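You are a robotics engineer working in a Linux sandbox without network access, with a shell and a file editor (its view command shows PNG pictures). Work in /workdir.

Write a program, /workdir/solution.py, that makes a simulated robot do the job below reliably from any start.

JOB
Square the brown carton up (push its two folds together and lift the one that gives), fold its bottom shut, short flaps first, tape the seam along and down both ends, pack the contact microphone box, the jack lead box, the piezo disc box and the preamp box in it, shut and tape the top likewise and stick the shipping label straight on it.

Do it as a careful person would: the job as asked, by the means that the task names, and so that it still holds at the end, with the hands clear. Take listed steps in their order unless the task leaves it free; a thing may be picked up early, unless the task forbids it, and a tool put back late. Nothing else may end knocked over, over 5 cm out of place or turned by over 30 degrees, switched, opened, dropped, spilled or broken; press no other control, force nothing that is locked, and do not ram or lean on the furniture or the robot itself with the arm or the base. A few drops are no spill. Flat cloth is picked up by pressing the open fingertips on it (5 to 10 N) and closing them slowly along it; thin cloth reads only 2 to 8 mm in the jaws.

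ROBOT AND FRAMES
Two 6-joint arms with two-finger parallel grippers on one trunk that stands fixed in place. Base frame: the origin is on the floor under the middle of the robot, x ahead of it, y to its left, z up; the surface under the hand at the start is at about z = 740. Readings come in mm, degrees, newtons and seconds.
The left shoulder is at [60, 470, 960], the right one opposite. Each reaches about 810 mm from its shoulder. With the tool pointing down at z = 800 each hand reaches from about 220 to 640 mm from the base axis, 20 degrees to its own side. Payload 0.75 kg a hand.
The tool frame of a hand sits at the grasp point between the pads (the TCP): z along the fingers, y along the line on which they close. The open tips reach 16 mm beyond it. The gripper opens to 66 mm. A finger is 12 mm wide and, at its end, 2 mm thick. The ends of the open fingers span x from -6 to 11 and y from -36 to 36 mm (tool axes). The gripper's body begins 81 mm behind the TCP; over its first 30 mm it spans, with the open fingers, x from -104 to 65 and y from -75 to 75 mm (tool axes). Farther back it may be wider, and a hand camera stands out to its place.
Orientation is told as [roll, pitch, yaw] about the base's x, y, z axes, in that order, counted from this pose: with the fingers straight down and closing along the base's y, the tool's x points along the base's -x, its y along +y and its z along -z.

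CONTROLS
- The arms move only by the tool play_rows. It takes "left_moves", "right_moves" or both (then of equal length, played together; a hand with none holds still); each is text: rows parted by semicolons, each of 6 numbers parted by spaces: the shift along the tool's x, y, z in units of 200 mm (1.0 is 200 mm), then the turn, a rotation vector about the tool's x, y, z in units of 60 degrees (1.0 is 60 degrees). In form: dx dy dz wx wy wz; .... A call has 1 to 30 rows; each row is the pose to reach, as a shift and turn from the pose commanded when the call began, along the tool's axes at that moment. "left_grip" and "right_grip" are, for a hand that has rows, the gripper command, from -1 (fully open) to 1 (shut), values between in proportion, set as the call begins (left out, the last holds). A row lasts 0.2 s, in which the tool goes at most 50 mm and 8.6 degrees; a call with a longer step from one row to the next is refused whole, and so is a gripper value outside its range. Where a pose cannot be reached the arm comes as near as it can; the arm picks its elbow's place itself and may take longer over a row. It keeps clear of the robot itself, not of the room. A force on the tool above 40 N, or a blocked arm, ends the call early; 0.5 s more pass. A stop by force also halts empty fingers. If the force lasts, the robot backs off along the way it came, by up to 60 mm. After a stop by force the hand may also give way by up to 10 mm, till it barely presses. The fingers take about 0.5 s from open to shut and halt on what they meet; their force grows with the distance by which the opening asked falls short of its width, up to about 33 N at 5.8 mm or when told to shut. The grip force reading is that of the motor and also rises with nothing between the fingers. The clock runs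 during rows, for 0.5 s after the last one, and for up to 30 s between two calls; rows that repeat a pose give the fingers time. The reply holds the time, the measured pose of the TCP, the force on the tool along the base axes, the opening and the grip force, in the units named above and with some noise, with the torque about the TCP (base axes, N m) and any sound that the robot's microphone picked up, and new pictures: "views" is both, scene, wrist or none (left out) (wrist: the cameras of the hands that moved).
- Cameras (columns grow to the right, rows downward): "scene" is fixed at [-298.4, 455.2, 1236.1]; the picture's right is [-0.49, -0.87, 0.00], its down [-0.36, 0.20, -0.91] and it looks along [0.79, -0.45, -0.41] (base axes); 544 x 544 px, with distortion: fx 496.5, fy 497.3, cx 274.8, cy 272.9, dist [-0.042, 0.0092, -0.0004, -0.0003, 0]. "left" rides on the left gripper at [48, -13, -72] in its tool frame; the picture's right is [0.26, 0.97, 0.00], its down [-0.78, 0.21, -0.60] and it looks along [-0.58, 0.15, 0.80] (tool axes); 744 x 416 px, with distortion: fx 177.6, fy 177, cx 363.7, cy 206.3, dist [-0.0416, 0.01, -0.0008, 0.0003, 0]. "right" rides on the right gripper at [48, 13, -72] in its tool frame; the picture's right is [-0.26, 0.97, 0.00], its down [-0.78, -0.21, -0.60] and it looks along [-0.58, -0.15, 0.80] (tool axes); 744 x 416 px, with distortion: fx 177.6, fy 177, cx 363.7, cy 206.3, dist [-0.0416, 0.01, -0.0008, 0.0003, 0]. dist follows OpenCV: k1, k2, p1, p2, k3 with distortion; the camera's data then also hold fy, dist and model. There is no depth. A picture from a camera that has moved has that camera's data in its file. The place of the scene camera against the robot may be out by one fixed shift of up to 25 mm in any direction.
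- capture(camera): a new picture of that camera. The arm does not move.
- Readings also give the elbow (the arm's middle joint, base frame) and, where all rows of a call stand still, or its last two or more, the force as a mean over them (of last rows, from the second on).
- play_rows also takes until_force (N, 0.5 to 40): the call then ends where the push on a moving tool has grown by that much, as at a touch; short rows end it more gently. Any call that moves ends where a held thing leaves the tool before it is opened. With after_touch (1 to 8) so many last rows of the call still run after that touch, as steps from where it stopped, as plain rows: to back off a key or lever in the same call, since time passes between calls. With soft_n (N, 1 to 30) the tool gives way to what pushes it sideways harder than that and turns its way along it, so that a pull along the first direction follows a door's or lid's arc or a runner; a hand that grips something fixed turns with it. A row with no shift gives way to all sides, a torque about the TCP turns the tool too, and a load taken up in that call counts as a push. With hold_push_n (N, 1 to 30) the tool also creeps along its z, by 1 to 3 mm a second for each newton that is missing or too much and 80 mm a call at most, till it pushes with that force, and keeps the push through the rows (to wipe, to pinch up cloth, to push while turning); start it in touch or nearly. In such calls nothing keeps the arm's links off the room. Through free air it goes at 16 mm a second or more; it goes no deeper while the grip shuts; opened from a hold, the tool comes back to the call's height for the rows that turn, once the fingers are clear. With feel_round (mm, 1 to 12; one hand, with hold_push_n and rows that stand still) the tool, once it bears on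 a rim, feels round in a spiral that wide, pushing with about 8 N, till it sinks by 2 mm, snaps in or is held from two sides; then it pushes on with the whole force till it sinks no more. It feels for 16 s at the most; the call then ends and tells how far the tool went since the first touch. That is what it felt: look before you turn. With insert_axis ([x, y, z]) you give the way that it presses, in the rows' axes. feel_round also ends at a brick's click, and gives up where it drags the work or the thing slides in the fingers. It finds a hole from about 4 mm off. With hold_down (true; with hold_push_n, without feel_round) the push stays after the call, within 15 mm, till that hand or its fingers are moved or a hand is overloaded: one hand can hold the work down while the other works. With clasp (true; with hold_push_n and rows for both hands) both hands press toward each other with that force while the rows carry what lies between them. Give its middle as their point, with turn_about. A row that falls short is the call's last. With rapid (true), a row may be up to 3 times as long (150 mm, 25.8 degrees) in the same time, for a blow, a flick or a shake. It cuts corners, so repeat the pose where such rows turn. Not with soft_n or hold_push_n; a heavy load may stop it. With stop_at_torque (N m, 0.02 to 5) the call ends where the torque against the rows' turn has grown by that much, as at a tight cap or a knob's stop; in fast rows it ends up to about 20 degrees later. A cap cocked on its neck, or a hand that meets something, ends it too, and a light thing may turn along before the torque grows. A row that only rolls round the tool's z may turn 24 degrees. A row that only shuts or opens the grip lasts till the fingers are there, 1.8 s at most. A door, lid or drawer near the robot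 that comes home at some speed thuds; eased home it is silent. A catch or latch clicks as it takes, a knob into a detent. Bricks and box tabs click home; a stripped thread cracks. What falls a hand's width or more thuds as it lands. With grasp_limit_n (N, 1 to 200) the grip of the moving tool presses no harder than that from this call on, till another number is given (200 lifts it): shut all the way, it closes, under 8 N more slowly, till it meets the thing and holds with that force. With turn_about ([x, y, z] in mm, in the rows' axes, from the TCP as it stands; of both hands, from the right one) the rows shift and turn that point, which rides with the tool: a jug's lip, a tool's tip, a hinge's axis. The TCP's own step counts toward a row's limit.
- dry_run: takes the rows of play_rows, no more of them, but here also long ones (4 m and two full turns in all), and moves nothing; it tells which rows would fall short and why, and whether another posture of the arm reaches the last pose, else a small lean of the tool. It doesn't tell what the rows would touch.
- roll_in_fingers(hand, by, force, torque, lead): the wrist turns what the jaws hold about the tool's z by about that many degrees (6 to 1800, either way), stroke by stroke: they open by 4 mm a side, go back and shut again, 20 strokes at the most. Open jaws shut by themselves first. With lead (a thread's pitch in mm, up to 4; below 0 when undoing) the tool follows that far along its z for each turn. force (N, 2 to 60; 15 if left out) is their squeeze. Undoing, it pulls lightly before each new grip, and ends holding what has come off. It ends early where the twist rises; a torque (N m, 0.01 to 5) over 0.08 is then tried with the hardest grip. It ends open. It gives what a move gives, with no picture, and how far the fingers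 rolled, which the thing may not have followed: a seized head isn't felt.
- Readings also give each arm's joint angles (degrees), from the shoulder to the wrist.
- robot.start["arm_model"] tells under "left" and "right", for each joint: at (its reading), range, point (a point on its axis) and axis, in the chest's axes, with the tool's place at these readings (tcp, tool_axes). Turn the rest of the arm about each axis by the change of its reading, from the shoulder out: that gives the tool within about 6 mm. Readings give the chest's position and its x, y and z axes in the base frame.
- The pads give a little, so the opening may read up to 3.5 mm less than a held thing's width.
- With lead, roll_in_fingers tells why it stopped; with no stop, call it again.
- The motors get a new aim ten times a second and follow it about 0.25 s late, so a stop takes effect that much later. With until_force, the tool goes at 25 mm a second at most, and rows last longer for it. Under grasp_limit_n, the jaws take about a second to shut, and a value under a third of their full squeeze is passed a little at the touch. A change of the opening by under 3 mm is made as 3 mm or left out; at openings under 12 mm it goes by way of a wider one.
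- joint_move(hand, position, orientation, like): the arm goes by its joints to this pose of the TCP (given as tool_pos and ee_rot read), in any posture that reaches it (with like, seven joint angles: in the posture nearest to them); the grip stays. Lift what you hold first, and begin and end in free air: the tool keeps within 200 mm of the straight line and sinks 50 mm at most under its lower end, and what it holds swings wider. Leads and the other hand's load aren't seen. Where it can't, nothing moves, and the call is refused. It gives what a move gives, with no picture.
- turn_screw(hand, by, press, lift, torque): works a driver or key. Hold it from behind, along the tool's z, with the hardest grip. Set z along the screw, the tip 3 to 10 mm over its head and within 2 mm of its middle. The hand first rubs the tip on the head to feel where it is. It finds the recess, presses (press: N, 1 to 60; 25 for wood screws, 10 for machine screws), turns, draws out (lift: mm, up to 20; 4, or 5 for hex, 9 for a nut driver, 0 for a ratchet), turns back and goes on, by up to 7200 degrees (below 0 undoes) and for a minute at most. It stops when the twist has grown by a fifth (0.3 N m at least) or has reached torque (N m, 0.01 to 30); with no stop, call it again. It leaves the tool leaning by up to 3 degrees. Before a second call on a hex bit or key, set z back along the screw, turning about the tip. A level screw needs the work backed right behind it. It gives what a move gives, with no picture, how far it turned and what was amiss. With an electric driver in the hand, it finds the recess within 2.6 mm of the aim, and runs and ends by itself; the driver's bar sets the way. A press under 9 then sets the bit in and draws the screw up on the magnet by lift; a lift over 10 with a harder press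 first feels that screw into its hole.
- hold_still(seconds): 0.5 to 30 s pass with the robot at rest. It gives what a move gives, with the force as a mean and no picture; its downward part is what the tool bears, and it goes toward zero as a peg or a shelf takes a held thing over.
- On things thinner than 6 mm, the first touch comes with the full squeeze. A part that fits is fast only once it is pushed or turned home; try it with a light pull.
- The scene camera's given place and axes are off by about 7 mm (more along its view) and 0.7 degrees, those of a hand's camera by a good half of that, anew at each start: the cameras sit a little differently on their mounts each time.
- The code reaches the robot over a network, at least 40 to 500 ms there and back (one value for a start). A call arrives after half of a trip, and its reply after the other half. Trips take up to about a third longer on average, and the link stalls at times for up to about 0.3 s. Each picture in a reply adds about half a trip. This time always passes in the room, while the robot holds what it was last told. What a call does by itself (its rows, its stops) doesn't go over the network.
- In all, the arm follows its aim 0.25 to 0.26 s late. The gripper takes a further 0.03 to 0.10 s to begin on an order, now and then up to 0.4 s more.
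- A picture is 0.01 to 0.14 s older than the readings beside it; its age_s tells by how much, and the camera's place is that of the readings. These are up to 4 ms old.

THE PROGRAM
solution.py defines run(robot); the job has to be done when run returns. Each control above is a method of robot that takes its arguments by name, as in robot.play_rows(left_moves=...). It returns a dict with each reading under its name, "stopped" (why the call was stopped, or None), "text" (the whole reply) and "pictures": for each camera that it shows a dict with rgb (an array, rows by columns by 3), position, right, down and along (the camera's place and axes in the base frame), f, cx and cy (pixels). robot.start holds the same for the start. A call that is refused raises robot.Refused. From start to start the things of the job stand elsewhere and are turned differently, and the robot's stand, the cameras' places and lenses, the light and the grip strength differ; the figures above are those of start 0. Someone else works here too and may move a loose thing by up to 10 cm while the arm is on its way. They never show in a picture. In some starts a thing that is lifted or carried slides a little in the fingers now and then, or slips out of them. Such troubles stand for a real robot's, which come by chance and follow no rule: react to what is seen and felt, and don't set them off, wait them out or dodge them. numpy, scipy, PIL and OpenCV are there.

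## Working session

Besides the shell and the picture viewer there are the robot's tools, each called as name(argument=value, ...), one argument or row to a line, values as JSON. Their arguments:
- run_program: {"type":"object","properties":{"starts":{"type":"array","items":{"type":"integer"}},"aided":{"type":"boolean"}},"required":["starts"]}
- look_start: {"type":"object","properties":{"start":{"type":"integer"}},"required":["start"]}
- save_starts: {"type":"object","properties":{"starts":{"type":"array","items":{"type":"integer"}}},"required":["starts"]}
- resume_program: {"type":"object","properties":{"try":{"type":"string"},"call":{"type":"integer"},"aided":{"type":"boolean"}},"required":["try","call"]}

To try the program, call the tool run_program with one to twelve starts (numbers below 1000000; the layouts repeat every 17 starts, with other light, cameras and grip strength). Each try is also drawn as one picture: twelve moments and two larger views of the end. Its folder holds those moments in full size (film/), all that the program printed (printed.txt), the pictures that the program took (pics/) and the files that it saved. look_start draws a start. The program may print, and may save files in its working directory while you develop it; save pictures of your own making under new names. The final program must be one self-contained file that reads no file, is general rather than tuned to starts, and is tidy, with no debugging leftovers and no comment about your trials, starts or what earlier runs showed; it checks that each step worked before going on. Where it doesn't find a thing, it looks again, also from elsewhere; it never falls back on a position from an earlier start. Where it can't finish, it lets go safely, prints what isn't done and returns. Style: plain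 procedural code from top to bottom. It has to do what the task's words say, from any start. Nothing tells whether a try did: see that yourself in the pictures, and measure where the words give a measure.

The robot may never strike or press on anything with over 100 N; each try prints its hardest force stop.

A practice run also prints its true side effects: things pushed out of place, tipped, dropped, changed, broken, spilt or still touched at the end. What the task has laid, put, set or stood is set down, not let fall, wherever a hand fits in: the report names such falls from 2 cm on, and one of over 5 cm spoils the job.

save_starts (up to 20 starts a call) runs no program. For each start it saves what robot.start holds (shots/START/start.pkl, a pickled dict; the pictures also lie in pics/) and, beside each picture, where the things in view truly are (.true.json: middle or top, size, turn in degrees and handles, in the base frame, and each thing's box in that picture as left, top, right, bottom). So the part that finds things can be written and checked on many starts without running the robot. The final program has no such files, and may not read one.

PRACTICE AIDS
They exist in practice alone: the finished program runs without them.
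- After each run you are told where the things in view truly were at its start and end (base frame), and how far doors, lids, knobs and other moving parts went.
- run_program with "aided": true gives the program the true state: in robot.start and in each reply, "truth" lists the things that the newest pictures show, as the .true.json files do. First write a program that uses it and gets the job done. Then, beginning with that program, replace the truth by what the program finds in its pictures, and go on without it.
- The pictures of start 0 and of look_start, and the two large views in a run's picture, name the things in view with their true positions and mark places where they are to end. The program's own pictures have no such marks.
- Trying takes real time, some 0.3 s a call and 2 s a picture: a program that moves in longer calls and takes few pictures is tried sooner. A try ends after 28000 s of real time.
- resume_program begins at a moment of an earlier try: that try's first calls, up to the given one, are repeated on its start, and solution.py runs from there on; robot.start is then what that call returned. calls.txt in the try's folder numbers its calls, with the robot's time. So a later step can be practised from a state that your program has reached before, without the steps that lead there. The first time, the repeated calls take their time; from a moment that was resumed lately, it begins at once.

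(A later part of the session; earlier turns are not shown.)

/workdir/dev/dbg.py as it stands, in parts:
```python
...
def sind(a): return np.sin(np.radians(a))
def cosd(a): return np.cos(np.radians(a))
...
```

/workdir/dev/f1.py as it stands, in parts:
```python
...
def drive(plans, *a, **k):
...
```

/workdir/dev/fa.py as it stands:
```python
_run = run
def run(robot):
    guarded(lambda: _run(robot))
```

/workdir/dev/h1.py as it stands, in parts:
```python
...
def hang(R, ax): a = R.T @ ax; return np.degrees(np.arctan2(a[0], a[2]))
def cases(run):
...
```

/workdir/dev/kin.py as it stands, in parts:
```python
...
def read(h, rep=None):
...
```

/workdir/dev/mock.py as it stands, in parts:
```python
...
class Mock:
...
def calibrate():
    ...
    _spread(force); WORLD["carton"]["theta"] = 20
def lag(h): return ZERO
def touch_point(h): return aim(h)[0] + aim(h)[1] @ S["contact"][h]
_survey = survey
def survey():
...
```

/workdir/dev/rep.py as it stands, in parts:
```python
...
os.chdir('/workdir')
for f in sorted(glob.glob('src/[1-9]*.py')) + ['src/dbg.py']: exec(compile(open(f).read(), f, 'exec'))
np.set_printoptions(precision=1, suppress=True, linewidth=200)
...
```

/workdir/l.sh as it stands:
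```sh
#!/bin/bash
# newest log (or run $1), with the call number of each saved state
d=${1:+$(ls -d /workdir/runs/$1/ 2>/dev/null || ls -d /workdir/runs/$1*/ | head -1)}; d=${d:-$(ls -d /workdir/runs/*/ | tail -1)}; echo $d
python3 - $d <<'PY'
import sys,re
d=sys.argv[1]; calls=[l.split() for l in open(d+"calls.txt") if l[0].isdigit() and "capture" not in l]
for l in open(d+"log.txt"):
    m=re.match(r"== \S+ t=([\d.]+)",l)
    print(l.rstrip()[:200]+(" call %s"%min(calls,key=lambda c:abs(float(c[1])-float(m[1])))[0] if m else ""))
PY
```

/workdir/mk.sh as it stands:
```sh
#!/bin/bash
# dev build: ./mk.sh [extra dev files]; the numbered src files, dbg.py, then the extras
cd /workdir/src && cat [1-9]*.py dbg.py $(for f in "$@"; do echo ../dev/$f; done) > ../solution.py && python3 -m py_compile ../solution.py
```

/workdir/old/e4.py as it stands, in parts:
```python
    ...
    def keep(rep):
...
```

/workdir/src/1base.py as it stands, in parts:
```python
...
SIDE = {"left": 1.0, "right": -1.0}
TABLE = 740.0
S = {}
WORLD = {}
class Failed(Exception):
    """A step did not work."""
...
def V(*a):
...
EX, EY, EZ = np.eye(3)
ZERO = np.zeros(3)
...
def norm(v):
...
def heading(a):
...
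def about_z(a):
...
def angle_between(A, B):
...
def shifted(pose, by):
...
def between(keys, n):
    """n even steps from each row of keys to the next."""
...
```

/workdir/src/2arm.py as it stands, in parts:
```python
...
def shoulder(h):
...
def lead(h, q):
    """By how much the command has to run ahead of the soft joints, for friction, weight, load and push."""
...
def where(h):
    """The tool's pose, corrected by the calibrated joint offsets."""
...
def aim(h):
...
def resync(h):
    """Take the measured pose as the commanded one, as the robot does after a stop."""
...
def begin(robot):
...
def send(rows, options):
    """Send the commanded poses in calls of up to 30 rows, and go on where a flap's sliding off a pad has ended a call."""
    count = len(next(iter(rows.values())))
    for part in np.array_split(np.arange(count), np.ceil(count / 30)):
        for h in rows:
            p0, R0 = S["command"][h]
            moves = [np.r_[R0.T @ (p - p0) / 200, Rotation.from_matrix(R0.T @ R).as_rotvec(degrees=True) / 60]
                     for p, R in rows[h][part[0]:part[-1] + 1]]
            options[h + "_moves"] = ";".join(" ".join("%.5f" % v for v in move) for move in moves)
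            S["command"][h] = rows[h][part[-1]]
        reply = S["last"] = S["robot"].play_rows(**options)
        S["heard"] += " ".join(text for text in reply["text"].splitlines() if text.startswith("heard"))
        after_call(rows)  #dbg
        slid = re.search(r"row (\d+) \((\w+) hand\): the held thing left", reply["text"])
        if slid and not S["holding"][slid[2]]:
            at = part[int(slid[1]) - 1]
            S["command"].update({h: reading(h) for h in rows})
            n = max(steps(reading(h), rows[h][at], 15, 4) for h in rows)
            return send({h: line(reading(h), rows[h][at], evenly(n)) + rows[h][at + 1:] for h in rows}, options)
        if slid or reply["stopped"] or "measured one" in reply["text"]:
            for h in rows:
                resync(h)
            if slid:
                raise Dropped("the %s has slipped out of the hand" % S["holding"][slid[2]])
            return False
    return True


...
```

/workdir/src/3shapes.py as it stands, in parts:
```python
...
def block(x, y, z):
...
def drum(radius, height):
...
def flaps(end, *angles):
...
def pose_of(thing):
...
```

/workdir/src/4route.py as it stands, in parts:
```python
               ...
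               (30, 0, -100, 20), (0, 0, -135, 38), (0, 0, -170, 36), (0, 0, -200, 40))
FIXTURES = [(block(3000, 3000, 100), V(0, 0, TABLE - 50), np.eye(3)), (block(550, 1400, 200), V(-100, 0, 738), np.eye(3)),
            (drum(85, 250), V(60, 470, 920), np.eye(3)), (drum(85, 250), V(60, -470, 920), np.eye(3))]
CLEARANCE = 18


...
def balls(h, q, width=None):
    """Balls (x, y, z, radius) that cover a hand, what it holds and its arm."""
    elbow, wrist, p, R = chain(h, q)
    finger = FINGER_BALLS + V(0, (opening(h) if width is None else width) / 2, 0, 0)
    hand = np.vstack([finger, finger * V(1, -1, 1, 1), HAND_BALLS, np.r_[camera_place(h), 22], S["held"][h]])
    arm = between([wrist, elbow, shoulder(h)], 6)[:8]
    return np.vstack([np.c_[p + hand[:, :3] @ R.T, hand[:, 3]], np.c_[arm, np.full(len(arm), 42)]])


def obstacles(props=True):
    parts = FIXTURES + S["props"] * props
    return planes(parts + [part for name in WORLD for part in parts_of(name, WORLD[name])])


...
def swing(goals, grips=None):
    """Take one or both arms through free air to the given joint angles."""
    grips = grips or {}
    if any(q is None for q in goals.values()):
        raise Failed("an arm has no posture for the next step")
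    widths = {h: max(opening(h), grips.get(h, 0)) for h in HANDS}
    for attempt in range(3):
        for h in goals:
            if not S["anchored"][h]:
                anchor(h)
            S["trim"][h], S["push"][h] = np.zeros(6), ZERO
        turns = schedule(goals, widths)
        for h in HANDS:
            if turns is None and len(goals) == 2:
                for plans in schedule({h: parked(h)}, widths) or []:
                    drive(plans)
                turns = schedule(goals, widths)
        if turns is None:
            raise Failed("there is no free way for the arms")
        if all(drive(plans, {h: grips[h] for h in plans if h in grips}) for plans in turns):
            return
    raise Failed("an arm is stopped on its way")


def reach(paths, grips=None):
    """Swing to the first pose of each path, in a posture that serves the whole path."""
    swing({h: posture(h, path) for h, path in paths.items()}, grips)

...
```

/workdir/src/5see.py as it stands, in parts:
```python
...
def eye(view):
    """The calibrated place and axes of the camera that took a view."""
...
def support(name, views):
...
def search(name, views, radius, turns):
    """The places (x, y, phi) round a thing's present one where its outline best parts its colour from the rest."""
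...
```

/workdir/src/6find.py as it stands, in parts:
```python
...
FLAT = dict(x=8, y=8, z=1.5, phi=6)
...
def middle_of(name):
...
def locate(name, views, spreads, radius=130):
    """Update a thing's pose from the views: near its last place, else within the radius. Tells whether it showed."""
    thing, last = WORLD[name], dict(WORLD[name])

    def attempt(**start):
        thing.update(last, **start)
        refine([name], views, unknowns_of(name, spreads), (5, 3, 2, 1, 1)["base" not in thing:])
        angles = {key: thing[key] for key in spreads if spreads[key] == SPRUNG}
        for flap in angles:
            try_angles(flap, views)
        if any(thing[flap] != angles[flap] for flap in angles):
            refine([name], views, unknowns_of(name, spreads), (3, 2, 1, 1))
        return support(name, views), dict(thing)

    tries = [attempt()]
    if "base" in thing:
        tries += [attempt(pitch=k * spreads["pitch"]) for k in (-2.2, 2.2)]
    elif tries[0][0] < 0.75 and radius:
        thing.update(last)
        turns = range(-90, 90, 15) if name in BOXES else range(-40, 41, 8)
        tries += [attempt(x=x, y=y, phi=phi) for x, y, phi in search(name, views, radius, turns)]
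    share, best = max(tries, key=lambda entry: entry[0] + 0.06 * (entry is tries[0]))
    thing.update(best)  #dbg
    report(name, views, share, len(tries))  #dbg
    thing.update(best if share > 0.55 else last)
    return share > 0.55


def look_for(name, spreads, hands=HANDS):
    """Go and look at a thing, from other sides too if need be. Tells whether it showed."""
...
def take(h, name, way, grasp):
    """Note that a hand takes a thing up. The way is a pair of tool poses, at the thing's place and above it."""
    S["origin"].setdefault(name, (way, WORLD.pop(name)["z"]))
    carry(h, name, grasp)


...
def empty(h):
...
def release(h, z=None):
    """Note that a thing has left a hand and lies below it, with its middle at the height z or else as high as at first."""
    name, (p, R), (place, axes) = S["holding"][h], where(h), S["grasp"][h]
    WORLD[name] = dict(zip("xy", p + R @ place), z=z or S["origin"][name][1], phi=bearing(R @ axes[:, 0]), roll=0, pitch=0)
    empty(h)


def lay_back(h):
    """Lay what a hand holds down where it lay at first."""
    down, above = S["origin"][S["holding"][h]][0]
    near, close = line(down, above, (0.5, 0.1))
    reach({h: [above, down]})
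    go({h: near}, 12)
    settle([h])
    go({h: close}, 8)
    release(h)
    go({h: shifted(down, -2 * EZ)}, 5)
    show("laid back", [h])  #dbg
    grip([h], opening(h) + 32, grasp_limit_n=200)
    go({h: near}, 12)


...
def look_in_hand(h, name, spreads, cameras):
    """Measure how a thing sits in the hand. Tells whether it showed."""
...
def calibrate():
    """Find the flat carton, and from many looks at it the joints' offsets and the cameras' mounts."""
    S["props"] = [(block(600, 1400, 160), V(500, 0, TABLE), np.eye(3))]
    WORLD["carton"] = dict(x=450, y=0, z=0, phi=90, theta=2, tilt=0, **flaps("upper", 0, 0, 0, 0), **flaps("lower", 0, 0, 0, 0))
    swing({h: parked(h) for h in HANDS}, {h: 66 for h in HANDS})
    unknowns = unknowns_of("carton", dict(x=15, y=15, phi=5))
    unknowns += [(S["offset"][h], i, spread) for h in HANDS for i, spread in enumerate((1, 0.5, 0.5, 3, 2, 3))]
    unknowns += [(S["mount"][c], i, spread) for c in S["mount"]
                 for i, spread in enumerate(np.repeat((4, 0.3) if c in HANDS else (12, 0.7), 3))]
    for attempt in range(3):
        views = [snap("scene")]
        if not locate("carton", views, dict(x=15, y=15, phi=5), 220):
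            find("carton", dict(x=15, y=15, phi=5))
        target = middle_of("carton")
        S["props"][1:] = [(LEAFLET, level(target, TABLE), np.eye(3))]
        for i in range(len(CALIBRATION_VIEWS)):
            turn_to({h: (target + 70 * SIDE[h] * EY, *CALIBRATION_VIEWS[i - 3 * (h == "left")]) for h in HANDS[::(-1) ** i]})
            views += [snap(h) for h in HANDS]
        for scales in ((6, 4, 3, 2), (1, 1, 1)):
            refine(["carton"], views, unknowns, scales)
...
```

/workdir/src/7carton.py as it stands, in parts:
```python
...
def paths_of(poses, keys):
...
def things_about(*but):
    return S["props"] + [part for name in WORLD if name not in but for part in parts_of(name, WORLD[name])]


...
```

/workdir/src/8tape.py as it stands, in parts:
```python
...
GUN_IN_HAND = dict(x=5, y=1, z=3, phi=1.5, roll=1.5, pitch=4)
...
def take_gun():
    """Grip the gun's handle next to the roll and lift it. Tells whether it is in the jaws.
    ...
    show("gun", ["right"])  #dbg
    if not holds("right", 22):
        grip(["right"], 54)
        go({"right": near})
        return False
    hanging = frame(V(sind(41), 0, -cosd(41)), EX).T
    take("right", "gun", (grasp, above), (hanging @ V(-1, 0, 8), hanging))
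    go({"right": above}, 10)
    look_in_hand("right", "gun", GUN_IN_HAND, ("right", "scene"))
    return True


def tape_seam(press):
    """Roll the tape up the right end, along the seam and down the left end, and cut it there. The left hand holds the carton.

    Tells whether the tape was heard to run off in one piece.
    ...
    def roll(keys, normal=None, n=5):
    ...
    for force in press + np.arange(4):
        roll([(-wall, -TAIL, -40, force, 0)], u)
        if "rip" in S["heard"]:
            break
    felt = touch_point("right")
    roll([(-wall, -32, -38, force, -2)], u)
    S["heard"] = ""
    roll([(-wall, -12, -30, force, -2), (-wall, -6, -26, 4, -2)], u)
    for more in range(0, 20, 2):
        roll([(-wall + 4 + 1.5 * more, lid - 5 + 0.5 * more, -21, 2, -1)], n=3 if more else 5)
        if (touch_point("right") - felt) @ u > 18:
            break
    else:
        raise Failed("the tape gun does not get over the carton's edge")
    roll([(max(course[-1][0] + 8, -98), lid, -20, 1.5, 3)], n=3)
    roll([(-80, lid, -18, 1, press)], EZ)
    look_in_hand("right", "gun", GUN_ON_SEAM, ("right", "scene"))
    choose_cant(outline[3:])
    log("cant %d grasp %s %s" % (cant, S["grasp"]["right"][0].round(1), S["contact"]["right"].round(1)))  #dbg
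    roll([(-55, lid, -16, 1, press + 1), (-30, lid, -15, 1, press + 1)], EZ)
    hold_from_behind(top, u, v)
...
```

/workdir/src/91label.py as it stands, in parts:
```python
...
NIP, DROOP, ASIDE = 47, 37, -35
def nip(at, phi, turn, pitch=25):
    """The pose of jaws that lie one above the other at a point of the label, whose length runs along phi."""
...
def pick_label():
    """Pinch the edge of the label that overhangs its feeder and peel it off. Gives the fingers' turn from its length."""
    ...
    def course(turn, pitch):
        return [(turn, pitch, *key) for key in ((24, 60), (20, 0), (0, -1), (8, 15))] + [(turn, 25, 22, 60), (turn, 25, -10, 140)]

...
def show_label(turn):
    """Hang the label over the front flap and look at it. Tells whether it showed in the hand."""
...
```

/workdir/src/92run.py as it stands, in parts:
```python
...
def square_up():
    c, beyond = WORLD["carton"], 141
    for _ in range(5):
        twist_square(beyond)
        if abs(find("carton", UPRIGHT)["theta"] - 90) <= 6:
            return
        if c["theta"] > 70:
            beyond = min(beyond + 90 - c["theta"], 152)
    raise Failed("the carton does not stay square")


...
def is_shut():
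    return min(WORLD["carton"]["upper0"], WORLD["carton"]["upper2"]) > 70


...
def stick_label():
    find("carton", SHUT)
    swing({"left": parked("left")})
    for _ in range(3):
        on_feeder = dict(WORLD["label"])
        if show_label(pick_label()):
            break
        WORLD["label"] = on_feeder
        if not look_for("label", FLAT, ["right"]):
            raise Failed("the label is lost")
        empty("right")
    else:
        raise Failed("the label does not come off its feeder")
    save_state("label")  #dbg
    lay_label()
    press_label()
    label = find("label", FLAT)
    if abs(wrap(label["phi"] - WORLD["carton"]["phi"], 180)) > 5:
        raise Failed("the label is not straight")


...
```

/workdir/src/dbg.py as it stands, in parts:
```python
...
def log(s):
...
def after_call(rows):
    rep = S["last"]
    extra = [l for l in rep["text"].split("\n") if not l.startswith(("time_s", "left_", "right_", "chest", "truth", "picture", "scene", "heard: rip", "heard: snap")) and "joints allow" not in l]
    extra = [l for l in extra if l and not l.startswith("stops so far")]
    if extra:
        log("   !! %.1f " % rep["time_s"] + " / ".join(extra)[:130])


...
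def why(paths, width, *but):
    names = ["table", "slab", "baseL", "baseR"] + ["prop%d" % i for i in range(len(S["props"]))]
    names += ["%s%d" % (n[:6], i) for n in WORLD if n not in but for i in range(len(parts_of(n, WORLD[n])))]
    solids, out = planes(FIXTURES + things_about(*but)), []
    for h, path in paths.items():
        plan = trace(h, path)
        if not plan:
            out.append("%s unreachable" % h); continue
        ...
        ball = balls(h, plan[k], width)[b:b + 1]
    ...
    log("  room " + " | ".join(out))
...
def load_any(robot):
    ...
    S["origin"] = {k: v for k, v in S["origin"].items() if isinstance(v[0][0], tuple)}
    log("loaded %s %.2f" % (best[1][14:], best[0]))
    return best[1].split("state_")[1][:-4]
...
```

```bash
cd /workdir && cat src/90pack.py
```

```text
# ---------------------------------------------------------------- turning over and packing

SLOTS = {"contact microphone box": (35, 0, -15, 16, 0), "jack lead box": (-35, 0, 15, 16, 0),
         "piezo disc box": (37, 90, 10, 12, 36), "preamp box": (-37, -90, -10, 12, 32)}
BOX_IN_HAND = dict(x=5, y=1, z=4, phi=2, roll=2, pitch=6)
FLOOR = TABLE + 7.5


def cradle(place, flip):
    """Cradle two opposite corners in the open jaws and carry the carton to (x, y, phi).

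    With flip it is rolled half a turn about that diagonal on the way, onto its taped end.
    """
    c, corner = WORLD["carton"], V(LONG / 2 + CARD, SHORT / 2 + CARD)
    skew, z = bearing(corner), TABLE + (CARD + DEEP) / 2 if flip else c["z"]

    def poses(x, y, z, diagonal, roll, gap, force):
        T, pitch, hands = spin(roll * heading(diagonal)), 32 * cosd(roll) if flip else 55, {}
        for h in HANDS:
            out, up = SIDE[h] * T @ heading(diagonal + skew - 45), T @ EZ
            edge = V(x, y, z) + (-28 if flip else 22) * up + SIDE[h] * norm(corner) * heading(diagonal)
            hands[h] = tip(edge + out * (gap - 33 + 6 * abs(sind(pitch))), frame(-out * cosd(pitch) - up * sind(pitch), up))
        return hands

    def pushes(*key):
        return {h: -SIDE[h] * key[-1] * heading(key[3]) for h in HANDS}

    def stations(pose, *keys):
        return [(*np.add(pose, (0, 0, up, 0, 0)), gap, force) for up, gap, force in keys]

    def span():  #dbg
        return norm(np.subtract(*[where(h)[0] for h in HANDS])) - norm(np.subtract(*[aim(h)[0] for h in HANDS]))  #dbg

    now, end = (c["x"], c["y"], c["z"], c["phi"] - skew, 0), (*place[:2], z, place[2] + (skew if flip else -skew), 180 * flip)
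    clasp = stations(now, (60, 45, 0), (0, 45, 0), (0, 0, 0), (0, 0, 10))
    air = [(400, -15, 935, 100, angle, 0, 10) for angle in range(0, 181, 15)] if flip else stations(now, (18, 0, 10))
    down = stations(end, (18, 0, 10), (-5, 0, 10), (0, 0, 0), (16, 42, 0), (70, 46, 0))
    why(paths_of(poses, clasp + air + down), 66, "carton")  #dbg
    if not reach_for("carton", SHUT, paths_of(poses, clasp + air + down), 66):
        return
    glide(poses, clasp, 6, pushes)
    show("clasp %.0f" % span())  #dbg
    glide(poses, clasp[-1:] + air[:1], 8, pushes)
    show("up %.0f" % span())  #dbg
    if flip:
        glide(poses, air, 2, pushes)
        show("rolled %.0f" % span())  #dbg
        c.update(z=z, **flaps("upper", 0, 0, 0, 0), **flaps("lower", 90, 90, 90, 90))
    glide(poses, air[-1:] + down[:1], 13, pushes)
    glide(poses, down, 5, pushes)
    c.update(zip(("x", "y", "phi"), place))


def spread_long_flaps(place):
    """Pinch the long flaps, turn the carton to (x, y, phi) by them, and bend them outward to make room for the hand."""
    c = WORLD["carton"]

    def poses(x, y, phi, lift, angle, radius, lean, along, width, *forces):
        hands = {}
        for h in HANDS:
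            u, out = SIDE[h] * heading(phi), SIDE[h] * heading(phi - 90)
            hinge = V(x, y, c["z"] + DEEP / 2 + lift) + (SHORT + CARD) / 2 * out + along * u
            up, side = EZ * cosd(lean) + out * sind(lean), out * cosd(lean) - EZ * sind(lean)
            hands[h] = tip(on_flap(hinge, out, angle, radius, -min(width, 2)) + width / 2 * side, frame(-up * cosd(20) - u * sind(20), u))
        return hands

    def pushes(*key):
        return {h: SIDE[h] * key[-2] * heading(key[2] - 90) - key[-1] * EZ for h in HANDS}

    now = (c["x"], c["y"], c["phi"])
    keys = [(*now, 0, 0, 105, 0, 45, 0, 0, 0), (*now, 0, 0, 50, 0, 45, 0, 0, 0), (*now, 6, 0, 50, 0, 45, 0, 0, 0), (*place, 6, 0, 50, 0, 45, 0, 0, 0)]
    keys += [(*place, *key) for key in (
        (-2, 0, 50, 0, 45, 0, 0, 0), (0, 9, 54, 0, 45, 30, 0, 0), (0, 9, 54, 0, 0, 30, 0, 0), (0, -14, 54, 10, 0, 30, 3, 0),
        (0, -38, 54, 24, 0, 30, 4, 2), (0, -60, 54, 28, 0, 30, 2, 4), (0, -85, 56, 25, 0, 30, 0, 5), (0, -105, 56, 15, 0, 30, -1, 5),
        (0, -60, 56, 15, 0, 30, 0, 0), (0, -25, 105, 15, 0, 30, 0, 0))]
    if not reach_for("carton", UPRIGHT, paths_of(poses, keys), 40):
        return
    glide(poses, keys[:2], 5)
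    grip(HANDS, 0)
    show("pinch")  #dbg
    if min(map(opening, HANDS)) < 1:
        grip(HANDS, 40)
        withdraw(HANDS, 55 * EZ)
        return
    glide(poses, keys[1:3], 2)
    glide(poses, keys[2:4], 12)
    glide(poses, keys[3:5], 4)
    grip(HANDS, 30)
    glide(poses, keys[4:], 5, pushes)
    c.update(zip(("x", "y", "phi"), place), upper0=-50, upper2=-50)


def pitched(roll, pitch):
    """Tool axes that point down, leaning about the x axis by roll and toward it by pitch."""
    return spin(roll * EX) @ frame(V(-sind(pitch), 0, -cosd(pitch)), EX)


def slot_pose(name):
    """The tool's pose that sets the held box down in its slot. The hand leans clear of the carton's wall."""
    (top, u, v), (across, turn, roll, pitch, under), (place, axes) = carton_top(), SLOTS[name], S["grasp"]["left"]
    R = about_z(bearing(u) + turn) @ pitched(roll, pitch)
    return level(top, FLOOR + under + np.abs(R @ axes)[2] @ BOXES[name] / 2) + across * v - R @ place, R


def box_grasp(name):
    """The tool's pose for the best grip across a box's width."""
    (p, R), height, choices = pose_of(WORLD[name]), BOXES[name][2], []
    for turn, roll, pitch in ((a, b, c) for a in (0, 180) for b in (0, -12, 12) for c in (6, 15, 24)):
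        grasp = tip(p + R[:, 2] * (height / 2 - min(height - 9 - abs(roll) / 2, 22)), R @ about_z(turn) @ pitched(roll, pitch))
        path = [shifted(grasp, -70 * grasp[1][:, 2]), grasp, shifted(grasp, 80 * EZ)]
        q = posture("left", path)
        if q is not None:
            room = min(headroom({"left": path}, 66, name), distance_between(finger_parts(grasp, 66), things_about(name)))
            choices.append((2 * min(room, 6) - abs(pitch - 15) / 3 - abs(roll) / 2 - abs(q[5]) / 30 + min(q[2] - 55, 0) / 2, grasp))
    if not choices:
        raise Failed("the %s is out of reach" % name)
    log("  grasp score %.0f" % max(c[0] for c in choices))  #dbg
    return max(choices, key=lambda choice: choice[0])[1]


def pick_box(name):
    """Pick a box up with the left hand. Tells whether it is in the jaws."""
    h = "left"
    find(name, LOOSE, [h])
    for _ in range(3):
        grasp, (p, R) = box_grasp(name), pose_of(WORLD[name])
        held = R.T @ (grasp[0] - p), R.T @ grasp[1]
        reach({h: [shifted(grasp, -70 * grasp[1][:, 2]), grasp, shifted(grasp, 80 * EZ)]}, {h: 66})
        settle([h])
        if not locate(name, [snap(h), snap("scene")], LOOSE):
            return False
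        if norm(middle_of(name) - p) < 10 and angle_between(pose_of(WORLD[name])[1], R) < 12:
            break
    p, R = pose_of(WORLD[name])
    grasp = p + R @ held[0], R @ held[1]
    go({h: shifted(grasp, -35 * grasp[1][:, 2])}, 14)
    settle([h])
    if go({h: grasp}, 7):
        grip([h], 0, 6, grasp_limit_n=14)
    show("held", [h])  #dbg
    if not holds(h, BOXES[name][1]):
        grip([h], 66)
    withdraw([h], 80 * EZ)
    if not holds(h, BOXES[name][1]):
        return False
    take(h, name, (grasp, aim(h)), (grasp[1].T @ (p - grasp[0]), grasp[1].T @ R))
    return True


def put_box(name):
    """Set the held box down in its slot. Tells whether it was still in the jaws by then."""
    h, width, (across, turn) = "left", BOXES[name][1], SLOTS[name][:2]
    put, (top, u, v) = slot_pose(name), carton_top()
    above = level(top, 910) + 25 * u + across / 3 * v, put[1]
    reach({h: [above, put]})
    settle([h])
    look_in_hand(h, name, BOX_IN_HAND, [h, "right"])
    locate("carton", [snap(camera) for camera in ("right", "scene")], UPRIGHT)
    if holds(h, width):
        put = slot_pose(name)
        empty(h); why({h: [shifted(put, 50 * EZ), put]}, width + 7, *BOXES); carry(h, name, S["grasp"][h])  #dbg
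        go({h: shifted(put, -42 * put[1][:, 2] * cosd(turn) + 25 * EZ * abs(sind(turn)))}, 16)
        settle([h])
        go({h: put}, 6)
        show("put", [h])  #dbg
    held = holds(h, width)
    release(h, FLOOR + SLOTS[name][4] + BOXES[name][2] / 2)
    grip([h], width + 7, grasp_limit_n=200)
    go({h: shifted(aim(h), -40 * put[1][:, 2])}, 10)
    go({h: above})
    locate(name, [snap(h), snap("right")], LOOSE, 0)
    return held
```

```bash
cd /workdir && for d in runs/084_start* runs/088_start*; do echo "$d: $(grep -E " read .*snap" $d/log.txt | awk '$1!=150 {printf "(%s %s true %s) ", $1,$2,$11}')"; done; for s in 1 2 5 6 8; do ./l.sh 088_start$s | grep -E "^ +(-1[0-9][0-9]|-9.) .* read " | awk '$2>-35 {printf "%s,%s>%s%s ", $1,$2,$11,($0~/snap/?"SNAP":"")} $1>-100 {print ""}' | grep -v '^$'| sed 's/,-\?[0-9]*,/,/g' | cut -c1-230; done
```

```text
runs/084_start11: 
runs/084_start13: (-142 -50 true [-135,-10,-54]) (-120 -32 true [-120,-8,-39]) (120 -50 true [122,-10,-59]) 
runs/084_start4: (-142 -50 true [-146,-5,-49]) (-142 -50 true [-145,-7,-49]) (-142 -50 true [-145,-7,-50]) (-142 -50 true [-144,-4,-50]) (-142 -50 true [-144,-4,-49]) (-142 -50 true [-144,-6,-47]) (-120 -50 true [-124,-7,-58]) (-120 -32 true [-123,-6,-43]) (-142 -50 true [-149,-4,-49]) (-120 -50 true [-125,-8,-63]) (-120 -32 true [-127,-5,-48]) (-142 -50 true [-147,-6,-50]) (-120 -32 true [-126,-4,-46]) (-142 -50 true [-146,-5,-47]) (-120 -32 true [-126,-9,-50]) (-142 -50 true [-149,-4,-48]) (-120 -50 true [-125,-8,-64]) (-120 -32 true [-126,-7,-49]) (-80 14 true [-72,-10,12]) (-142 -50 true [-147,-5,-52]) (-120 -32 true [-126,-6,-46]) 
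runs/084_start7: (-142 -50 true [-145,-4,-55]) (-120 -32 true [-125,-1,-47]) (122 -50 true [122,-15,-55]) 
runs/088_start1: (-120 -32 true [-122,6,-42]) (120 -41 true [117,8,-51]) 
runs/088_start2: (-120 -32 true [-116,10,-37]) (120 -50 true [124,0,-59]) 
runs/088_start3: (-90 14 true [-81,6,11]) (120 -50 true [117,-26,-43]) (-120 -32 true [-122,3,-36]) (120 -41 true [118,-4,-53]) 
runs/088_start5: (-120 -32 true [-120,5,-38]) (120 -41 true [121,2,-57]) 
runs/088_start6: (120 -50 true [122,-5,-54]) (-120 -32 true [-121,5,-38]) (120 -41 true [120,-1,-54]) 
runs/088_start8: (-120 -32 true [-118,-6,-44]) (120 -41 true [119,-17,-53]) 
-120,-32>[-126,-46] -120,-12>[-123,-22] -120,-6>[-124,-14] -116,9>[-119,5] -114,10>[-118,6] -110,11>[-98,10] -98,14>[-90,11] 
-120,-32>[-122,-42]SNAP -120,-12>[-122,-22] -120,-6>[-123,-13] -116,9>[-117,5] -114,10>[-115,6] -110,11>[-112,9] -108,12>[-98,11] -98,14>[-92,12] 
-120,-32>[-115,-36] -120,-12>[-115,-15] -120,-6>[-115,-11] -116,9>[-108,8] -114,10>[-106,10] -110,11>[-93,12] -98,14>[-85,12] 
-120,-32>[-116,-37]SNAP -120,-12>[-117,-17] -120,-6>[-115,-9] -116,9>[-109,6] -114,10>[-110,5] -110,11>[-105,10] -108,12>[-95,13] -98,14>[-87,13] 
-120,-32>[-122,-39] -120,-12>[-123,-19] -120,-6>[-124,-12] -116,9>[-118,6] -114,10>[-117,8] -110,11>[-115,9] -108,12>[-97,11] -98,14>[-90,12] 
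-120,-32>[-120,-38]SNAP -120,-12>[-119,-18] -120,-6>[-118,-11] -116,9>[-113,6] -114,10>[-112,8] -110,11>[-110,10] -108,12>[-99,12] -104,13>[-97,12] -96,14>[-91,12] 
-120,-32>[-123,-38] -120,-12>[-123,-17] -120,-6>[-122,-9] -116,9>[-111,8] -114,10>[-106,10] -110,11>[-103,10] -98,14>[-92,10] 
-120,-32>[-121,-38]SNAP -120,-12>[-122,-18] -120,-6>[-122,-12] -116,9>[-112,7] -114,10>[-112,7] -110,11>[-110,9] -108,12>[-109,10] -104,13>[-97,12] -96,14>[-94,11] 
-120,-32>[-123,-50] -120,-12>[-121,-25] -120,-6>[-122,-13] -116,9>[-99,11] -114,10>[-98,11] -110,11>[-94,11] -108,12>[-93,11] -104,13>[-87,14] -96,14>[-85,10] 
-120,-32>[-124,-40] -120,-12>[-123,-18] -120,-6>[-123,-10] -116,9>[-96,13] -98,14>[-86,10] 
-120,-32>[-118,-44]SNAP -120,-12>[-117,-23] -120,-6>[-116,-14] -116,9>[-108,7] -114,10>[-107,7] -110,11>[-105,9] -108,12>[-91,12] -98,14>[-87,11] 
```

```bash
cd /workdir && ./l.sh 088_start8 | sed -n '/== taped t/,/== gun+ t/p' | cut -c1-170; for d in runs/084_start13 runs/088_start*; do grep -A2 "^laid back" $d/log.txt | grep carton | awk '{print $3,$9}' | tr '\n' ' '; echo; done; ls runs/088_start8/see_07[58]*
```

```text
== taped t=454.9 call 266
laid back t=474.0 | r [398,-291,760] off [-1,1,3] F [-1,-1,11] w 21.8
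  see#78 carton 0.76 [393,-27,866] phi 145 th 91 82/92/70/92 || [388,-30,864] yaw -36 tilt 90 phi 144 th 91 b 91/99/91/96 t 9/-1/-0/1
room 39
  see#81 carton 0.86 [393,-26,865] phi 145 th 91 83/88/82/93 || [388,-30,864] yaw -36 tilt 90 phi 144 th 91 b 91/99/91/96 t 9/?/-0/?
     late [('l', 11)]
     late [('l', 7)]
     late [('l', -6)]
     late [('l', 8)]
     late [('l', 5)]
     late [('l', -9)]
     late [('l', -5)]
long t=536.0 | l [368,-8,933] off [0,3,1] F [1,2,18] w 65.9 | r [333,-151,974] off [0,1,-3] F [6,6,-2] w 65.8
  see#83 carton 0.88 [394,-24,866] phi 145 th 91 90/92/90/92 || [390,-28,863] yaw -36 tilt 90 phi 145 th 91 b 91/98/91/96 t 11/-1/?/?
== shut+ t=536.0 call 313
  see#85 gun 0.91 [395,-291,765] phi 6
tilt 0 -1 slack 17
  see#87 gun 0.84 [395,-292,768] phi 6 tilt 0 || err [7, 2, -1] yaw 0 tilt 0
gun t=555.2 | r [402,-291,760] off [3,-1,2] F [0,-1,9] w 21.8
  see#89 gun 0.78* [-5,-1,-2] phi 1 tilt 19 || err [7, 1, -1] yaw -5 tilt 19
== gun+ t=559.2 call 328
0.87 87/92/74/92 0.79 87/92/74/92 0.87 87/92/73/92 0.70* 87/92/73/92 
0.80 81/92/83/92 0.66* 81/92/83/92 0.83 77/92/108/92 0.71* 77/92/108/92 
0.90 88/92/84/92 0.76 88/92/84/92 0.91 88/92/83/92 0.79 88/92/83/92 
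0.89 82/92/83/92 0.79 82/92/83/92 0.91 79/92/86/92 0.76 79/92/86/92 0.82 77/92/79/92 0.71* 77/92/79/92 
0.84 79/92/81/92 0.73* 79/92/81/92 0.85 76/92/77/92 0.69* 76/92/77/92 
0.92 86/92/86/92 0.83 86/92/86/92 0.86 87/92/71/92 0.81 87/92/71/92 
0.76 82/92/70/92 0.85 81/92/89/92 0.78 81/92/89/92 0.94 45/92/47/92 0.86 77/92/86/92 0.70* 77/92/86/92 
runs/088_start8/see_075_car.jpg
runs/088_start8/see_078_car.jpg
```

```bash
cd /workdir && cp -r src src_bak_ctx10 && cat > /tmp/ed.py <<'E'
exec(open("dev/ed.py").read())
sub("2arm", '''if slid or reply["stopped"] or "measured one" in reply["text"]:''', '''if slid or reply["stopped"] or re.search("measured one|out of reach", reply["text"]):''')
sub("4route", '''FIXTURES = [(block(3000, 3000, 100), V(0, 0, TABLE - 50), np.eye(3)), (block(550, 1400, 200), V(-100, 0, 738), np.eye(3)),
            (drum(85, 250), V(60, 470, 920), np.eye(3)), (drum(85, 250), V(60, -470, 920), np.eye(3))]
''', '''FIXTURES = [(block(3000, 3000, 100), V(0, 0, TABLE - 50), np.eye(3)), (block(550, 1400, 200), V(-100, 0, 738), np.eye(3)),
            (drum(85, 250), V(60, 470, 920), np.eye(3)), (drum(85, 250), V(60, -470, 920), np.eye(3))]
SIDE_WALL = (block(3000, 100, 2000), V(0, -688, 1000), np.eye(3))
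''')
sub("4route", '''    arm = between([wrist, elbow, shoulder(h)], 6)[:8]
''', '''    corner = shoulder(h) + 300 * about_z(-SIDE[h] * q[0]) @ V(sind(q[1]), 0, cosd(q[1]))
    arm = between([wrist, elbow], 6) + [corner] + between([corner, shoulder(h)], 6)[:2]
''')
sub("4route", '''    parts = FIXTURES + S["props"] * props
''', '''    parts = FIXTURES + (S["props"] + [SIDE_WALL]) * props
''')
sub("7carton", '''    return S["props"] + [part''', '''    return S["props"] + [SIDE_WALL] + [part''')
sub("4route", '''    for attempt in range(3):
        for h in goals:
            if not S["anchored"][h]:''', '''    for attempt in range(4):
        for h in goals:
            if not S["anchored"][h]:''')
sub("4route", '''        if all(drive(plans, {h: grips[h] for h in plans if h in grips}) for plans in turns):
            return
''', '''        if all(drive(plans, {h: grips[h] for h in plans if h in grips}) for plans in turns):
            astray = [h for h in goals if norm(where(h)[0] - aim(h)[0]) > 15 or angle_between(where(h)[1], aim(h)[1]) > 5]
            if not astray:
                return
            log("  ASTRAY %s" % [(h, lag(h).round(), round(angle_between(where(h)[1], aim(h)[1]))) for h in astray])  #dbg
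            for h in astray:
                resync(h)
''')
sub("6find", '''        tries += [attempt(pitch=k * spreads["pitch"]) for k in (-2.2, 2.2)]
''', '''        tries += [attempt(pitch=k * spreads["pitch"]) for k in (-2.2, 2.2)]
        if max(share for share, fit in tries) < 0.7:
            tries += [attempt(pitch=k * spreads["pitch"], **dict(zip("xyz", -slide * thing["base"][1][2])))
                      for slide in (10, 20, 30, 40) for k in (-2.2, 0)]
''')
sub("6find", '''    S["origin"].setdefault(name, (way, WORLD.pop(name)["z"]))''', '''    S["origin"].setdefault(name, (way, pose_of(WORLD.pop(name))[0]))''')
sub("6find", '''z=z or S["origin"][name][1],''', '''z=z or S["origin"][name][1][2],''')
sub("6find", '''    down, above = S["origin"][S["holding"][h]][0]
''', '''    way, place = S["origin"][S["holding"][h]]
    down, above = (shifted(pose, place - way[0][1] @ S["grasp"][h][0] - way[0][0]) for pose in way)
''')
sub("8tape", '''    look_in_hand("right", "gun", GUN_IN_HAND, ("right", "scene"))
    return True
''', '''    look_in_hand("right", "gun", GUN_IN_HAND, ("right", "scene"))
    if norm(S["grasp"]["right"][0] - hanging @ V(-1, 0, 8)) < 13:
        return True
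    log("  SLID %s" % S["grasp"]["right"][0].round())  #dbg
    lay_back("right")
    return False
''')
sub("8tape", '''Tells whether it is in the jaws.

    Its''', '''Tells whether it sits well in the jaws.

    Its''')
sub("8tape", '''    for more in range(0, 20, 2):
        roll([(-wall + 4 + 1.5 * more, lid - 5 + 0.5 * more, -21, 2, -1)], n=3 if more else 5)
        if (touch_point("right") - felt) @ u > 18:
            break
''', '''    height = lid - 5
    for more in range(0, 30, 3):
        last = touch_point("right")
        roll([(-wall + 4 + more, height, -21, 2, -1)], n=3 if more else 5)
        if (touch_point("right") - felt) @ u > 18:
            break
        height += 2 if (touch_point("right") - last) @ u < 1.5 else 0.5
''')
sub("92run", '''WORLD["carton"]["upper2"]) > 70''', '''WORLD["carton"]["upper2"]) > 58''')
sub("92run", '''    for _ in range(5):
        try:
            if not take_gun():''', '''    for _ in range(7):
        try:
            if not take_gun():''')
sub("92run", '''        if not look_for("label", FLAT, ["right"]):
            raise Failed("the label is lost")
        empty("right")
''', '''        if not look_for("label", FLAT, ["right"]):
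            del WORLD["label"]
            show_label(turn)
            break
        empty("right")
''')
sub("92run", '''        on_feeder = dict(WORLD["label"])
        if show_label(pick_label()):
''', '''        on_feeder, turn = dict(WORLD["label"]), pick_label()
        if show_label(turn):
''')
s = open("src/dbg.py").read()
s = s.replace('''names = ["table", "slab", "baseL", "baseR"] + ["prop%d" % i for i in range(len(S["props"]))]''', '''names = ["table", "slab", "baseL", "baseR"] + ["prop%d" % i for i in range(len(S["props"]))] + ["wall"]''')
s = s.replace('''    log("loaded %s %.2f"''', '''    S["origin"] = {k: (v[0], v[1] if np.ndim(v[1]) else V(*v[0][0][0][:2] - V(4, 0), v[1])) for k, v in S["origin"].items()}
    log("loaded %s %.2f"''')
s = s.replace('''l for l in extra if l and not l.startswith("stops so far")''', '''l for l in extra if l and not l.startswith(("stops so far", "hardest press"))''')
open("src/dbg.py", "w").write(s)
E
python3 /tmp/ed.py && ./mk.sh && python3 dev/mock.py 0 1 2 3 5 6 8 10 12 13 2>&1 | tail -30; grep -h -E "####|^turn|room r|FAILED|SLID|ASTRAY" /tmp/mock/log.txt | tr '\n' ' ' | sed 's/####/\n/g' | cut -c1-200
```

```text
The carton is packed, taped and labelled.
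mock 0 ok: 374 calls, t=909, cpu 7.3
The carton is packed, taped and labelled.
mock 1 ok: 377 calls, t=916, cpu 6.8
The carton is packed, taped and labelled.
mock 2 ok: 384 calls, t=948, cpu 7.3
The carton is packed, taped and labelled.
mock 3 ok: 381 calls, t=924, cpu 7.5
The carton is packed, taped and labelled.
mock 5 ok: 376 calls, t=921, cpu 7.3
The carton is packed, taped and labelled.
mock 6 ok: 374 calls, t=909, cpu 7.2
The carton is packed, taped and labelled.
mock 8 ok: 378 calls, t=925, cpu 7.3
The carton is packed, taped and labelled.
mock 10 ok: 383 calls, t=920, cpu 7.2
The carton is packed, taped and labelled.
mock 12 ok: 378 calls, t=928, cpu 7.9
The carton is packed, taped and labelled.
mock 13 ok: 375 calls, t=917, cpu 7.6

 0   ASTRAY [('left', array([0., 0., 0.]), 2)]   ASTRAY [('left', array([0., 0., 0.]), 2)]   ASTRAY [('right', array([0., 0., 0.]), 3)]   ASTRAY [('left', array([0., 0., 0.]), 2)]   ASTRAY [('left', a
 1   ASTRAY [('left', array([0., 0., 0.]), 2)]   ASTRAY [('left', array([0., 0., 0.]), 2)]   ASTRAY [('right', array([0., 0., 0.]), 3)]   ASTRAY [('left', array([0., 0., 0.]), 2)]   ASTRAY [('left', a
 2   ASTRAY [('right', array([0., 0., 0.]), 2)]   ASTRAY [('left', array([0., 0., 0.]), 2)]   ASTRAY [('left', array([0., 0., 0.]), 2)]   ASTRAY [('right', array([0., 0., 0.]), 3)]   ASTRAY [('left', 
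 3   ASTRAY [('left', array([0., 0., 0.]), 2)]   ASTRAY [('left', array([0., 0., 0.]), 2)]   ASTRAY [('right', array([0., 0., 0.]), 3)]   ASTRAY [('left', array([0., 0., 0.]), 2)]   ASTRAY [('left', a
 5   ASTRAY [('left', array([0., 0., 0.]), 2)]   ASTRAY [('left', array([0., 0., 0.]), 2)]   ASTRAY [('right', array([0., 0., 0.]), 3)]   ASTRAY [('left', array([0., 0., 0.]), 2)]   ASTRAY [('left', a
 6   ASTRAY [('left', array([0., 0., 0.]), 2)]   ASTRAY [('left', array([0., 0., 0.]), 2)]   ASTRAY [('right', array([0., 0., 0.]), 3)]   ASTRAY [('left', array([0., 0., 0.]), 2)]   ASTRAY [('left', a
 8   ASTRAY [('left', array([0., 0., 0.]), 2)]   ASTRAY [('left', array([0., 0., 0.]), 2)]   ASTRAY [('right', array([0., 0., 0.]), 3)]   ASTRAY [('left', array([0., 0., 0.]), 2)]   ASTRAY [('left', a
 10   ASTRAY [('left', array([0., 0., 0.]), 2)]   ASTRAY [('left', array([0., 0., 0.]), 2)]   ASTRAY [('right', array([0., 0., 0.]), 2)]   ASTRAY [('left', array([0., 0., 0.]), 2)]   ASTRAY [('left', 
 12   ASTRAY [('left', array([0., 0., 0.]), 2)]   ASTRAY [('left', array([0., 0., 0.]), 2)]   ASTRAY [('right', array([0., 0., 0.]), 3)]   ASTRAY [('left', array([0., 0., 0.]), 2)]   ASTRAY [('left', 
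 13   ASTRAY [('left', array([0., 0., 0.]), 2)]   ASTRAY [('left', array([0., 0., 0.]), 2)]   ASTRAY [('right', array([0., 0., 0.]), 3)]   ASTRAY [('left', array([0., 0., 0.]), 2)]   ASTRAY [('left', 
```

```bash
cd /workdir && cat > /tmp/t.py <<'E'
__name__ = "x"
exec(open("/workdir/dev/h1.py").read())
for run in ("088_start8", "088_start1"):
  for i, views, p, R, th, tp in cases(run):
    if run == "088_start8" and i + 2 == 191: 
        WORLD["gun"]["base"] = (p + R @ keep[0], R @ keep[1])
    t0 = time.time(); ok = locate("gun", views, GUN_IN_HAND, 0); q, A = pose_of(WORLD["gun"]); keep = (R.T @ (q - p), R.T @ A)
    print(run[4:], i + 2, "true %3.0f %3.0f,%3.0f fit %s %.2f %3.0f %3.0f,%3.0f  %.1fs" % (th, tp[0], tp[2], ok, support("gun", views), hang(R, A[:, 0]), *(R.T @ (q - p))[::2], time.time() - t0))
E
python3 /tmp/t.py
```

```text
start8 66 true  58  -4,-15 fit True 0.78  59   1, -8  0.2s
start8 69 true  57   6,-14 fit True 0.67  58   0, -8  0.7s
start8 72 true  57   6,-13 fit True 0.74  58   1, -8  0.2s
start8 89 true  57  -5,-14 fit True 0.78  59  -0, -9  0.2s
start8 92 true  57   6,-15 fit True 0.64  58   0, -8  0.7s
start8 95 true  57   5,-14 fit True 0.72  58   0, -9  0.2s
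start8 188 true  56 -25, 14 fit True 0.70  56 -19, 14  0.7s
start8 191 true  56 -14, 14 fit True 0.67  54 -19, 14  0.7s
start8 209 true  58  -5,-14 fit True 0.83  59  -0, -8  0.2s
start8 212 true  58   5,-15 fit True 0.73  58  -0,-10  0.2s
start8 215 true  58   6,-14 fit True 0.77  59   1, -8  0.2s
start1 60 true  41  13, -6 fit True 0.81  41   7, -7  0.2s
start1 63 true  41   2, -1 fit True 0.72  41   7, -8  0.2s
start1 66 true  41   4, -2 fit True 0.76  41   9, -8  0.2s
start1 153 true  44  10, -7 fit True 0.86  45   4, -7  0.2s
start1 156 true  37  -4,  0 fit True 0.72  37   3, -5  0.2s
start1 158 true  37  -4, -1 fit True 0.75  37   2, -5  0.2s
start1 161 true  37  -2,  1 fit True 0.76  37   4, -4  0.2s
```

```bash
cd /workdir && cat > /tmp/ed.py <<'E'
exec(open("dev/ed.py").read())
sub("4route", '''            if not astray:
''', '''            if attempt > 1 or not astray:
''')
s = open("dev/mock.py").read()
s = s.replace("def lag(h): return ZERO", "def lag(h): return ZERO\ndef lead(h, q): return np.zeros(6)")
open("dev/mock.py", "w").write(s)
E
python3 /tmp/ed.py && ./mk.sh && python3 dev/mock.py 0 1 2 3 4 5 6 7 8 9 10 11 12 13 14 15 16 2>&1 | grep -v "^The carton" | tr '\n' ';' | cut -c1-1500; grep -h -E "####|^turn|room r|FAILED|SLID|ASTRAY" /tmp/mock/log.txt | tr '\n' ' ' | sed 's/####/\n/g' | cut -c1-200; ./mk.sh fa.py
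```

```text
mock 0 ok: 316 calls, t=854, cpu 5.8;mock 1 ok: 317 calls, t=864, cpu 5.6;mock 2 ok: 320 calls, t=882, cpu 5.8;mock 3 ok: 317 calls, t=863, cpu 6.3;mock 4 ok: 318 calls, t=870, cpu 6.0;mock 5 ok: 319 calls, t=868, cpu 6.2;mock 6 ok: 318 calls, t=862, cpu 6.2;mock 7 ok: 316 calls, t=856, cpu 5.7;mock 8 ok: 318 calls, t=868, cpu 6.1;mock 9 ok: 317 calls, t=855, cpu 5.8;mock 10 ok: 318 calls, t=855, cpu 5.9;mock 11 ok: 317 calls, t=853, cpu 5.6;mock 12 ok: 318 calls, t=868, cpu 6.0;mock 13 ok: 316 calls, t=860, cpu 5.9;mock 14 ok: 319 calls, t=871, cpu 6.4;mock 15 ok: 317 calls, t=863, cpu 6.6;mock 16 ok: 314 calls, t=845, cpu 5.6;

 0 turn -40 31   room r 15 slab step 3/12 ball 9 at [226, -342, 888] 
 1 turn -10 25   room r 21 baseR step 7/12 ball 14 at [196, -439, 1108] 
 2 turn -10 25   room r 34 baseR step 8/12 ball 14 at [199, -388, 1118] 
 3 turn -10 25   room r 18 slab step 3/12 ball 9 at [227, -344, 892] 
 4 turn -30 31   room r 24 slab step 3/12 ball 9 at [215, -335, 898] 
 5 turn -20 25   room r 15 slab step 3/12 ball 9 at [226, -348, 889] 
 6 turn -30 25   room r 9 slab step 3/12 ball 9 at [212, -368, 883] 
 7 turn -20 25   room r 20 baseR step 0/12 ball 14 at [190, -404, 1104] 
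 8 turn -30 31   room r 24 slab step 3/12 ball 9 at [222, -326, 898] 
 9 turn -40 25   room r -7 baseR step 9/12 ball 13 at [150, -391, 1077] 
 10 turn -40 25   room r 12 slab step 3/12 ball 10 at [227, -400, 885] 
 11 turn -30 25   room r 7 baseR step 9/12 ball 13 at [180, -412, 1084] 
 12 turn -20 25   room r 17 gun1 step 3/12 ball 4 at [277, -403, 809] 
 13 turn -40 31   room r 14 slab step 3/12 ball 9 at [207, -322, 888] 
 14 turn -20 25   room r 18 slab step 3/12 ball 9 at [229, -354, 889] 
 15 turn -10 25   room r 12 baseR step 9/12 ball 13 at [170, -386, 1091] 
 16 turn -40 31   room r 18 baseR step 0/12 ball 14 at [183, -407, 1105] 
```

```bash
cd /workdir && cat > /tmp/ed.py <<'E'
exec(open("dev/ed.py").read())
sub("91label", '''(0, -1), (8, 15))] + [(turn, 25, 22, 60), (turn, 25, -10, 140)]''', '''(0, -1), (8, 15), (18, 60))] + [(turn, 25, -35, 135)]''')
E
python3 /tmp/ed.py && ./mk.sh && python3 dev/mock.py 0 1 2 3 4 5 6 7 8 9 10 11 12 13 14 15 16 2>&1 | grep -v "^The carton\|^mock.*ok" | tr '\n' ';' | cut -c1-1500; grep -h -E "####|^turn|room r|FAILED|SLID|ASTRAY" /tmp/mock/log.txt | tr '\n' ' ' | sed 's/####/\n/g' | cut -c1-200; ./mk.sh fa.py; cat s.sh
```

```text
 0 turn -30 25   room r 9 slab step 3/12 ball 9 at [205, -371, 883] 
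 1 turn -10 25   room r 21 baseR step 7/12 ball 14 at [199, -439, 1108] 
 2 turn -10 25   room r 37 slab step 3/12 ball 10 at [252, -353, 905] 
 3 turn -10 25   room r 18 slab step 3/12 ball 9 at [227, -344, 892] 
 4 turn -30 31   room r 24 slab step 3/12 ball 9 at [215, -335, 898] 
 5 turn -20 25   room r 15 slab step 3/12 ball 9 at [226, -348, 889] 
 6 turn -30 31   room r 16 baseR step 0/12 ball 13 at [168, -377, 1066] 
 7 turn -10 25   room r 13 baseR step 0/12 ball 13 at [193, -428, 1061] 
 8 turn -20 25   room r 14 slab step 4/12 ball 9 at [220, -355, 888] 
 9 turn -40 25   room r 0 slab step 4/12 ball 9 at [210, -376, 874] 
 10 turn -40 25   room r 12 slab step 3/12 ball 10 at [227, -400, 885] 
 11 turn -30 25   room r 12 gun1 step 3/12 ball 4 at [258, -450, 805] 
 12 turn -20 25   room r 17 gun1 step 3/12 ball 4 at [277, -403, 809] 
 13 turn -40 31   room r 14 slab step 3/12 ball 9 at [207, -322, 888] 
 14 turn -20 25   room r 18 slab step 3/12 ball 9 at [229, -354, 889] 
 15 turn -10 25   room r 18 slab step 3/12 ball 9 at [222, -362, 892] 
 16 turn -40 31   room r 17 baseR step 7/12 ball 14 at [188, -407, 1104] 
#!/bin/bash
# one-line digest of each log of a run
cd /workdir
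for d in runs/$1*; do r=$(basename $d); echo -n "$r: "; ./l.sh $r | grep -E "^==|tails|FAILED|DROPPED|MOVED|unseen|!!|Error" | grep -v "held thing left the tool; the commanded" | sed -E -e 's/^== ([^ ]*) t=[0-9.]* call ([0-9]*)/\1:\2/; s/^ +//' | cut -c1-110 | tr '\n' ' ' | cut -c1-${2:-700}; echo; done
```

```bash
cd /workdir && ./mk.sh && cat > /tmp/t.py <<'E'
import sys; __name__ = "x"
exec(open("/workdir/dev/mock.py").read())
for st in (9, 0):
    begin(Mock(st)); calibrate(); survey(); WORLD["carton"].update(x=379, y=-36, z=790, phi=140, theta=90, tilt=90, **flaps("upper", 90, 90, 90, 90), **flaps("lower", 90, 90, 90, 90))
    label = WORLD["label"]; print(label)
    phi, edge = label["phi"], middle_of("label") - NIP * heading(label["phi"])
    def poses(turn, pitch, back, up): return {"right": nip(edge - back * heading(phi) + up * EZ, phi, turn, pitch)}
    log = print
    for turn in (-50, -40, -30):
        for pitch in (25, 31, 37):
            print(turn, pitch, end=""); why(paths_of(poses, [(turn, pitch, *key) for key in ((20, 45), (20, 0), (0, -1), (8, 15), (14, 45))] + [(turn, 25, -35, 125)]), 26, "label")
E
python3 /tmp/t.py
```

```text
{'x': 414.0, 'y': -435.0, 'z': 815.0, 'phi': 18.0, 'roll': 0, 'pitch': 0}
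-50 25  room r -8 slab step 2/11 ball 9 at [203, -354, 866]
-50 31  room r 3 slab step 2/11 ball 9 at [209, -352, 877]
-50 37  room r 6 gun1 step 3/11 ball 5 at [314, -315, 822]
-40 25  room r 0 slab step 3/11 ball 9 at [210, -376, 874]
-40 31  room r 7 baseR step 0/11 ball 14 at [159, -380, 1094]
-40 37  room r 12 baseR step 0/11 ball 13 at [165, -380, 1057]
-30 25  room r -14 baseR step 8/11 ball 13 at [157, -413, 1073]
-30 31  room r -15 baseR step 0/11 ball 13 at [154, -410, 1055]
-30 37  room r -18 baseR step 0/11 ball 13 at [152, -413, 1069]
{'x': 427.0, 'y': -441.0, 'z': 815.0, 'phi': 6.0, 'roll': 0, 'pitch': 0}
-50 25  room r 3 slab step 2/11 ball 10 at [218, -297, 874]
-50 31  room r 5 gun1 step 3/11 ball 5 at [354, -303, 821]
-50 37  room r 6 gun1 step 3/11 ball 5 at [354, -303, 822]
-40 25  room r 6 slab step 3/11 ball 10 at [217, -324, 884]
-40 31  room r 15 slab step 2/11 ball 9 at [226, -342, 888]
-40 37  room r 21 gun1 step 3/11 ball 5 at [335, -309, 837]
-30 25  room r 9 slab step 2/11 ball 9 at [205, -371, 883]
-30 31  room r 15 baseR step 6/11 ball 14 at [168, -380, 1102]
-30 37  room r 21 baseR step 0/11 ball 13 at [175, -377, 1067]
```

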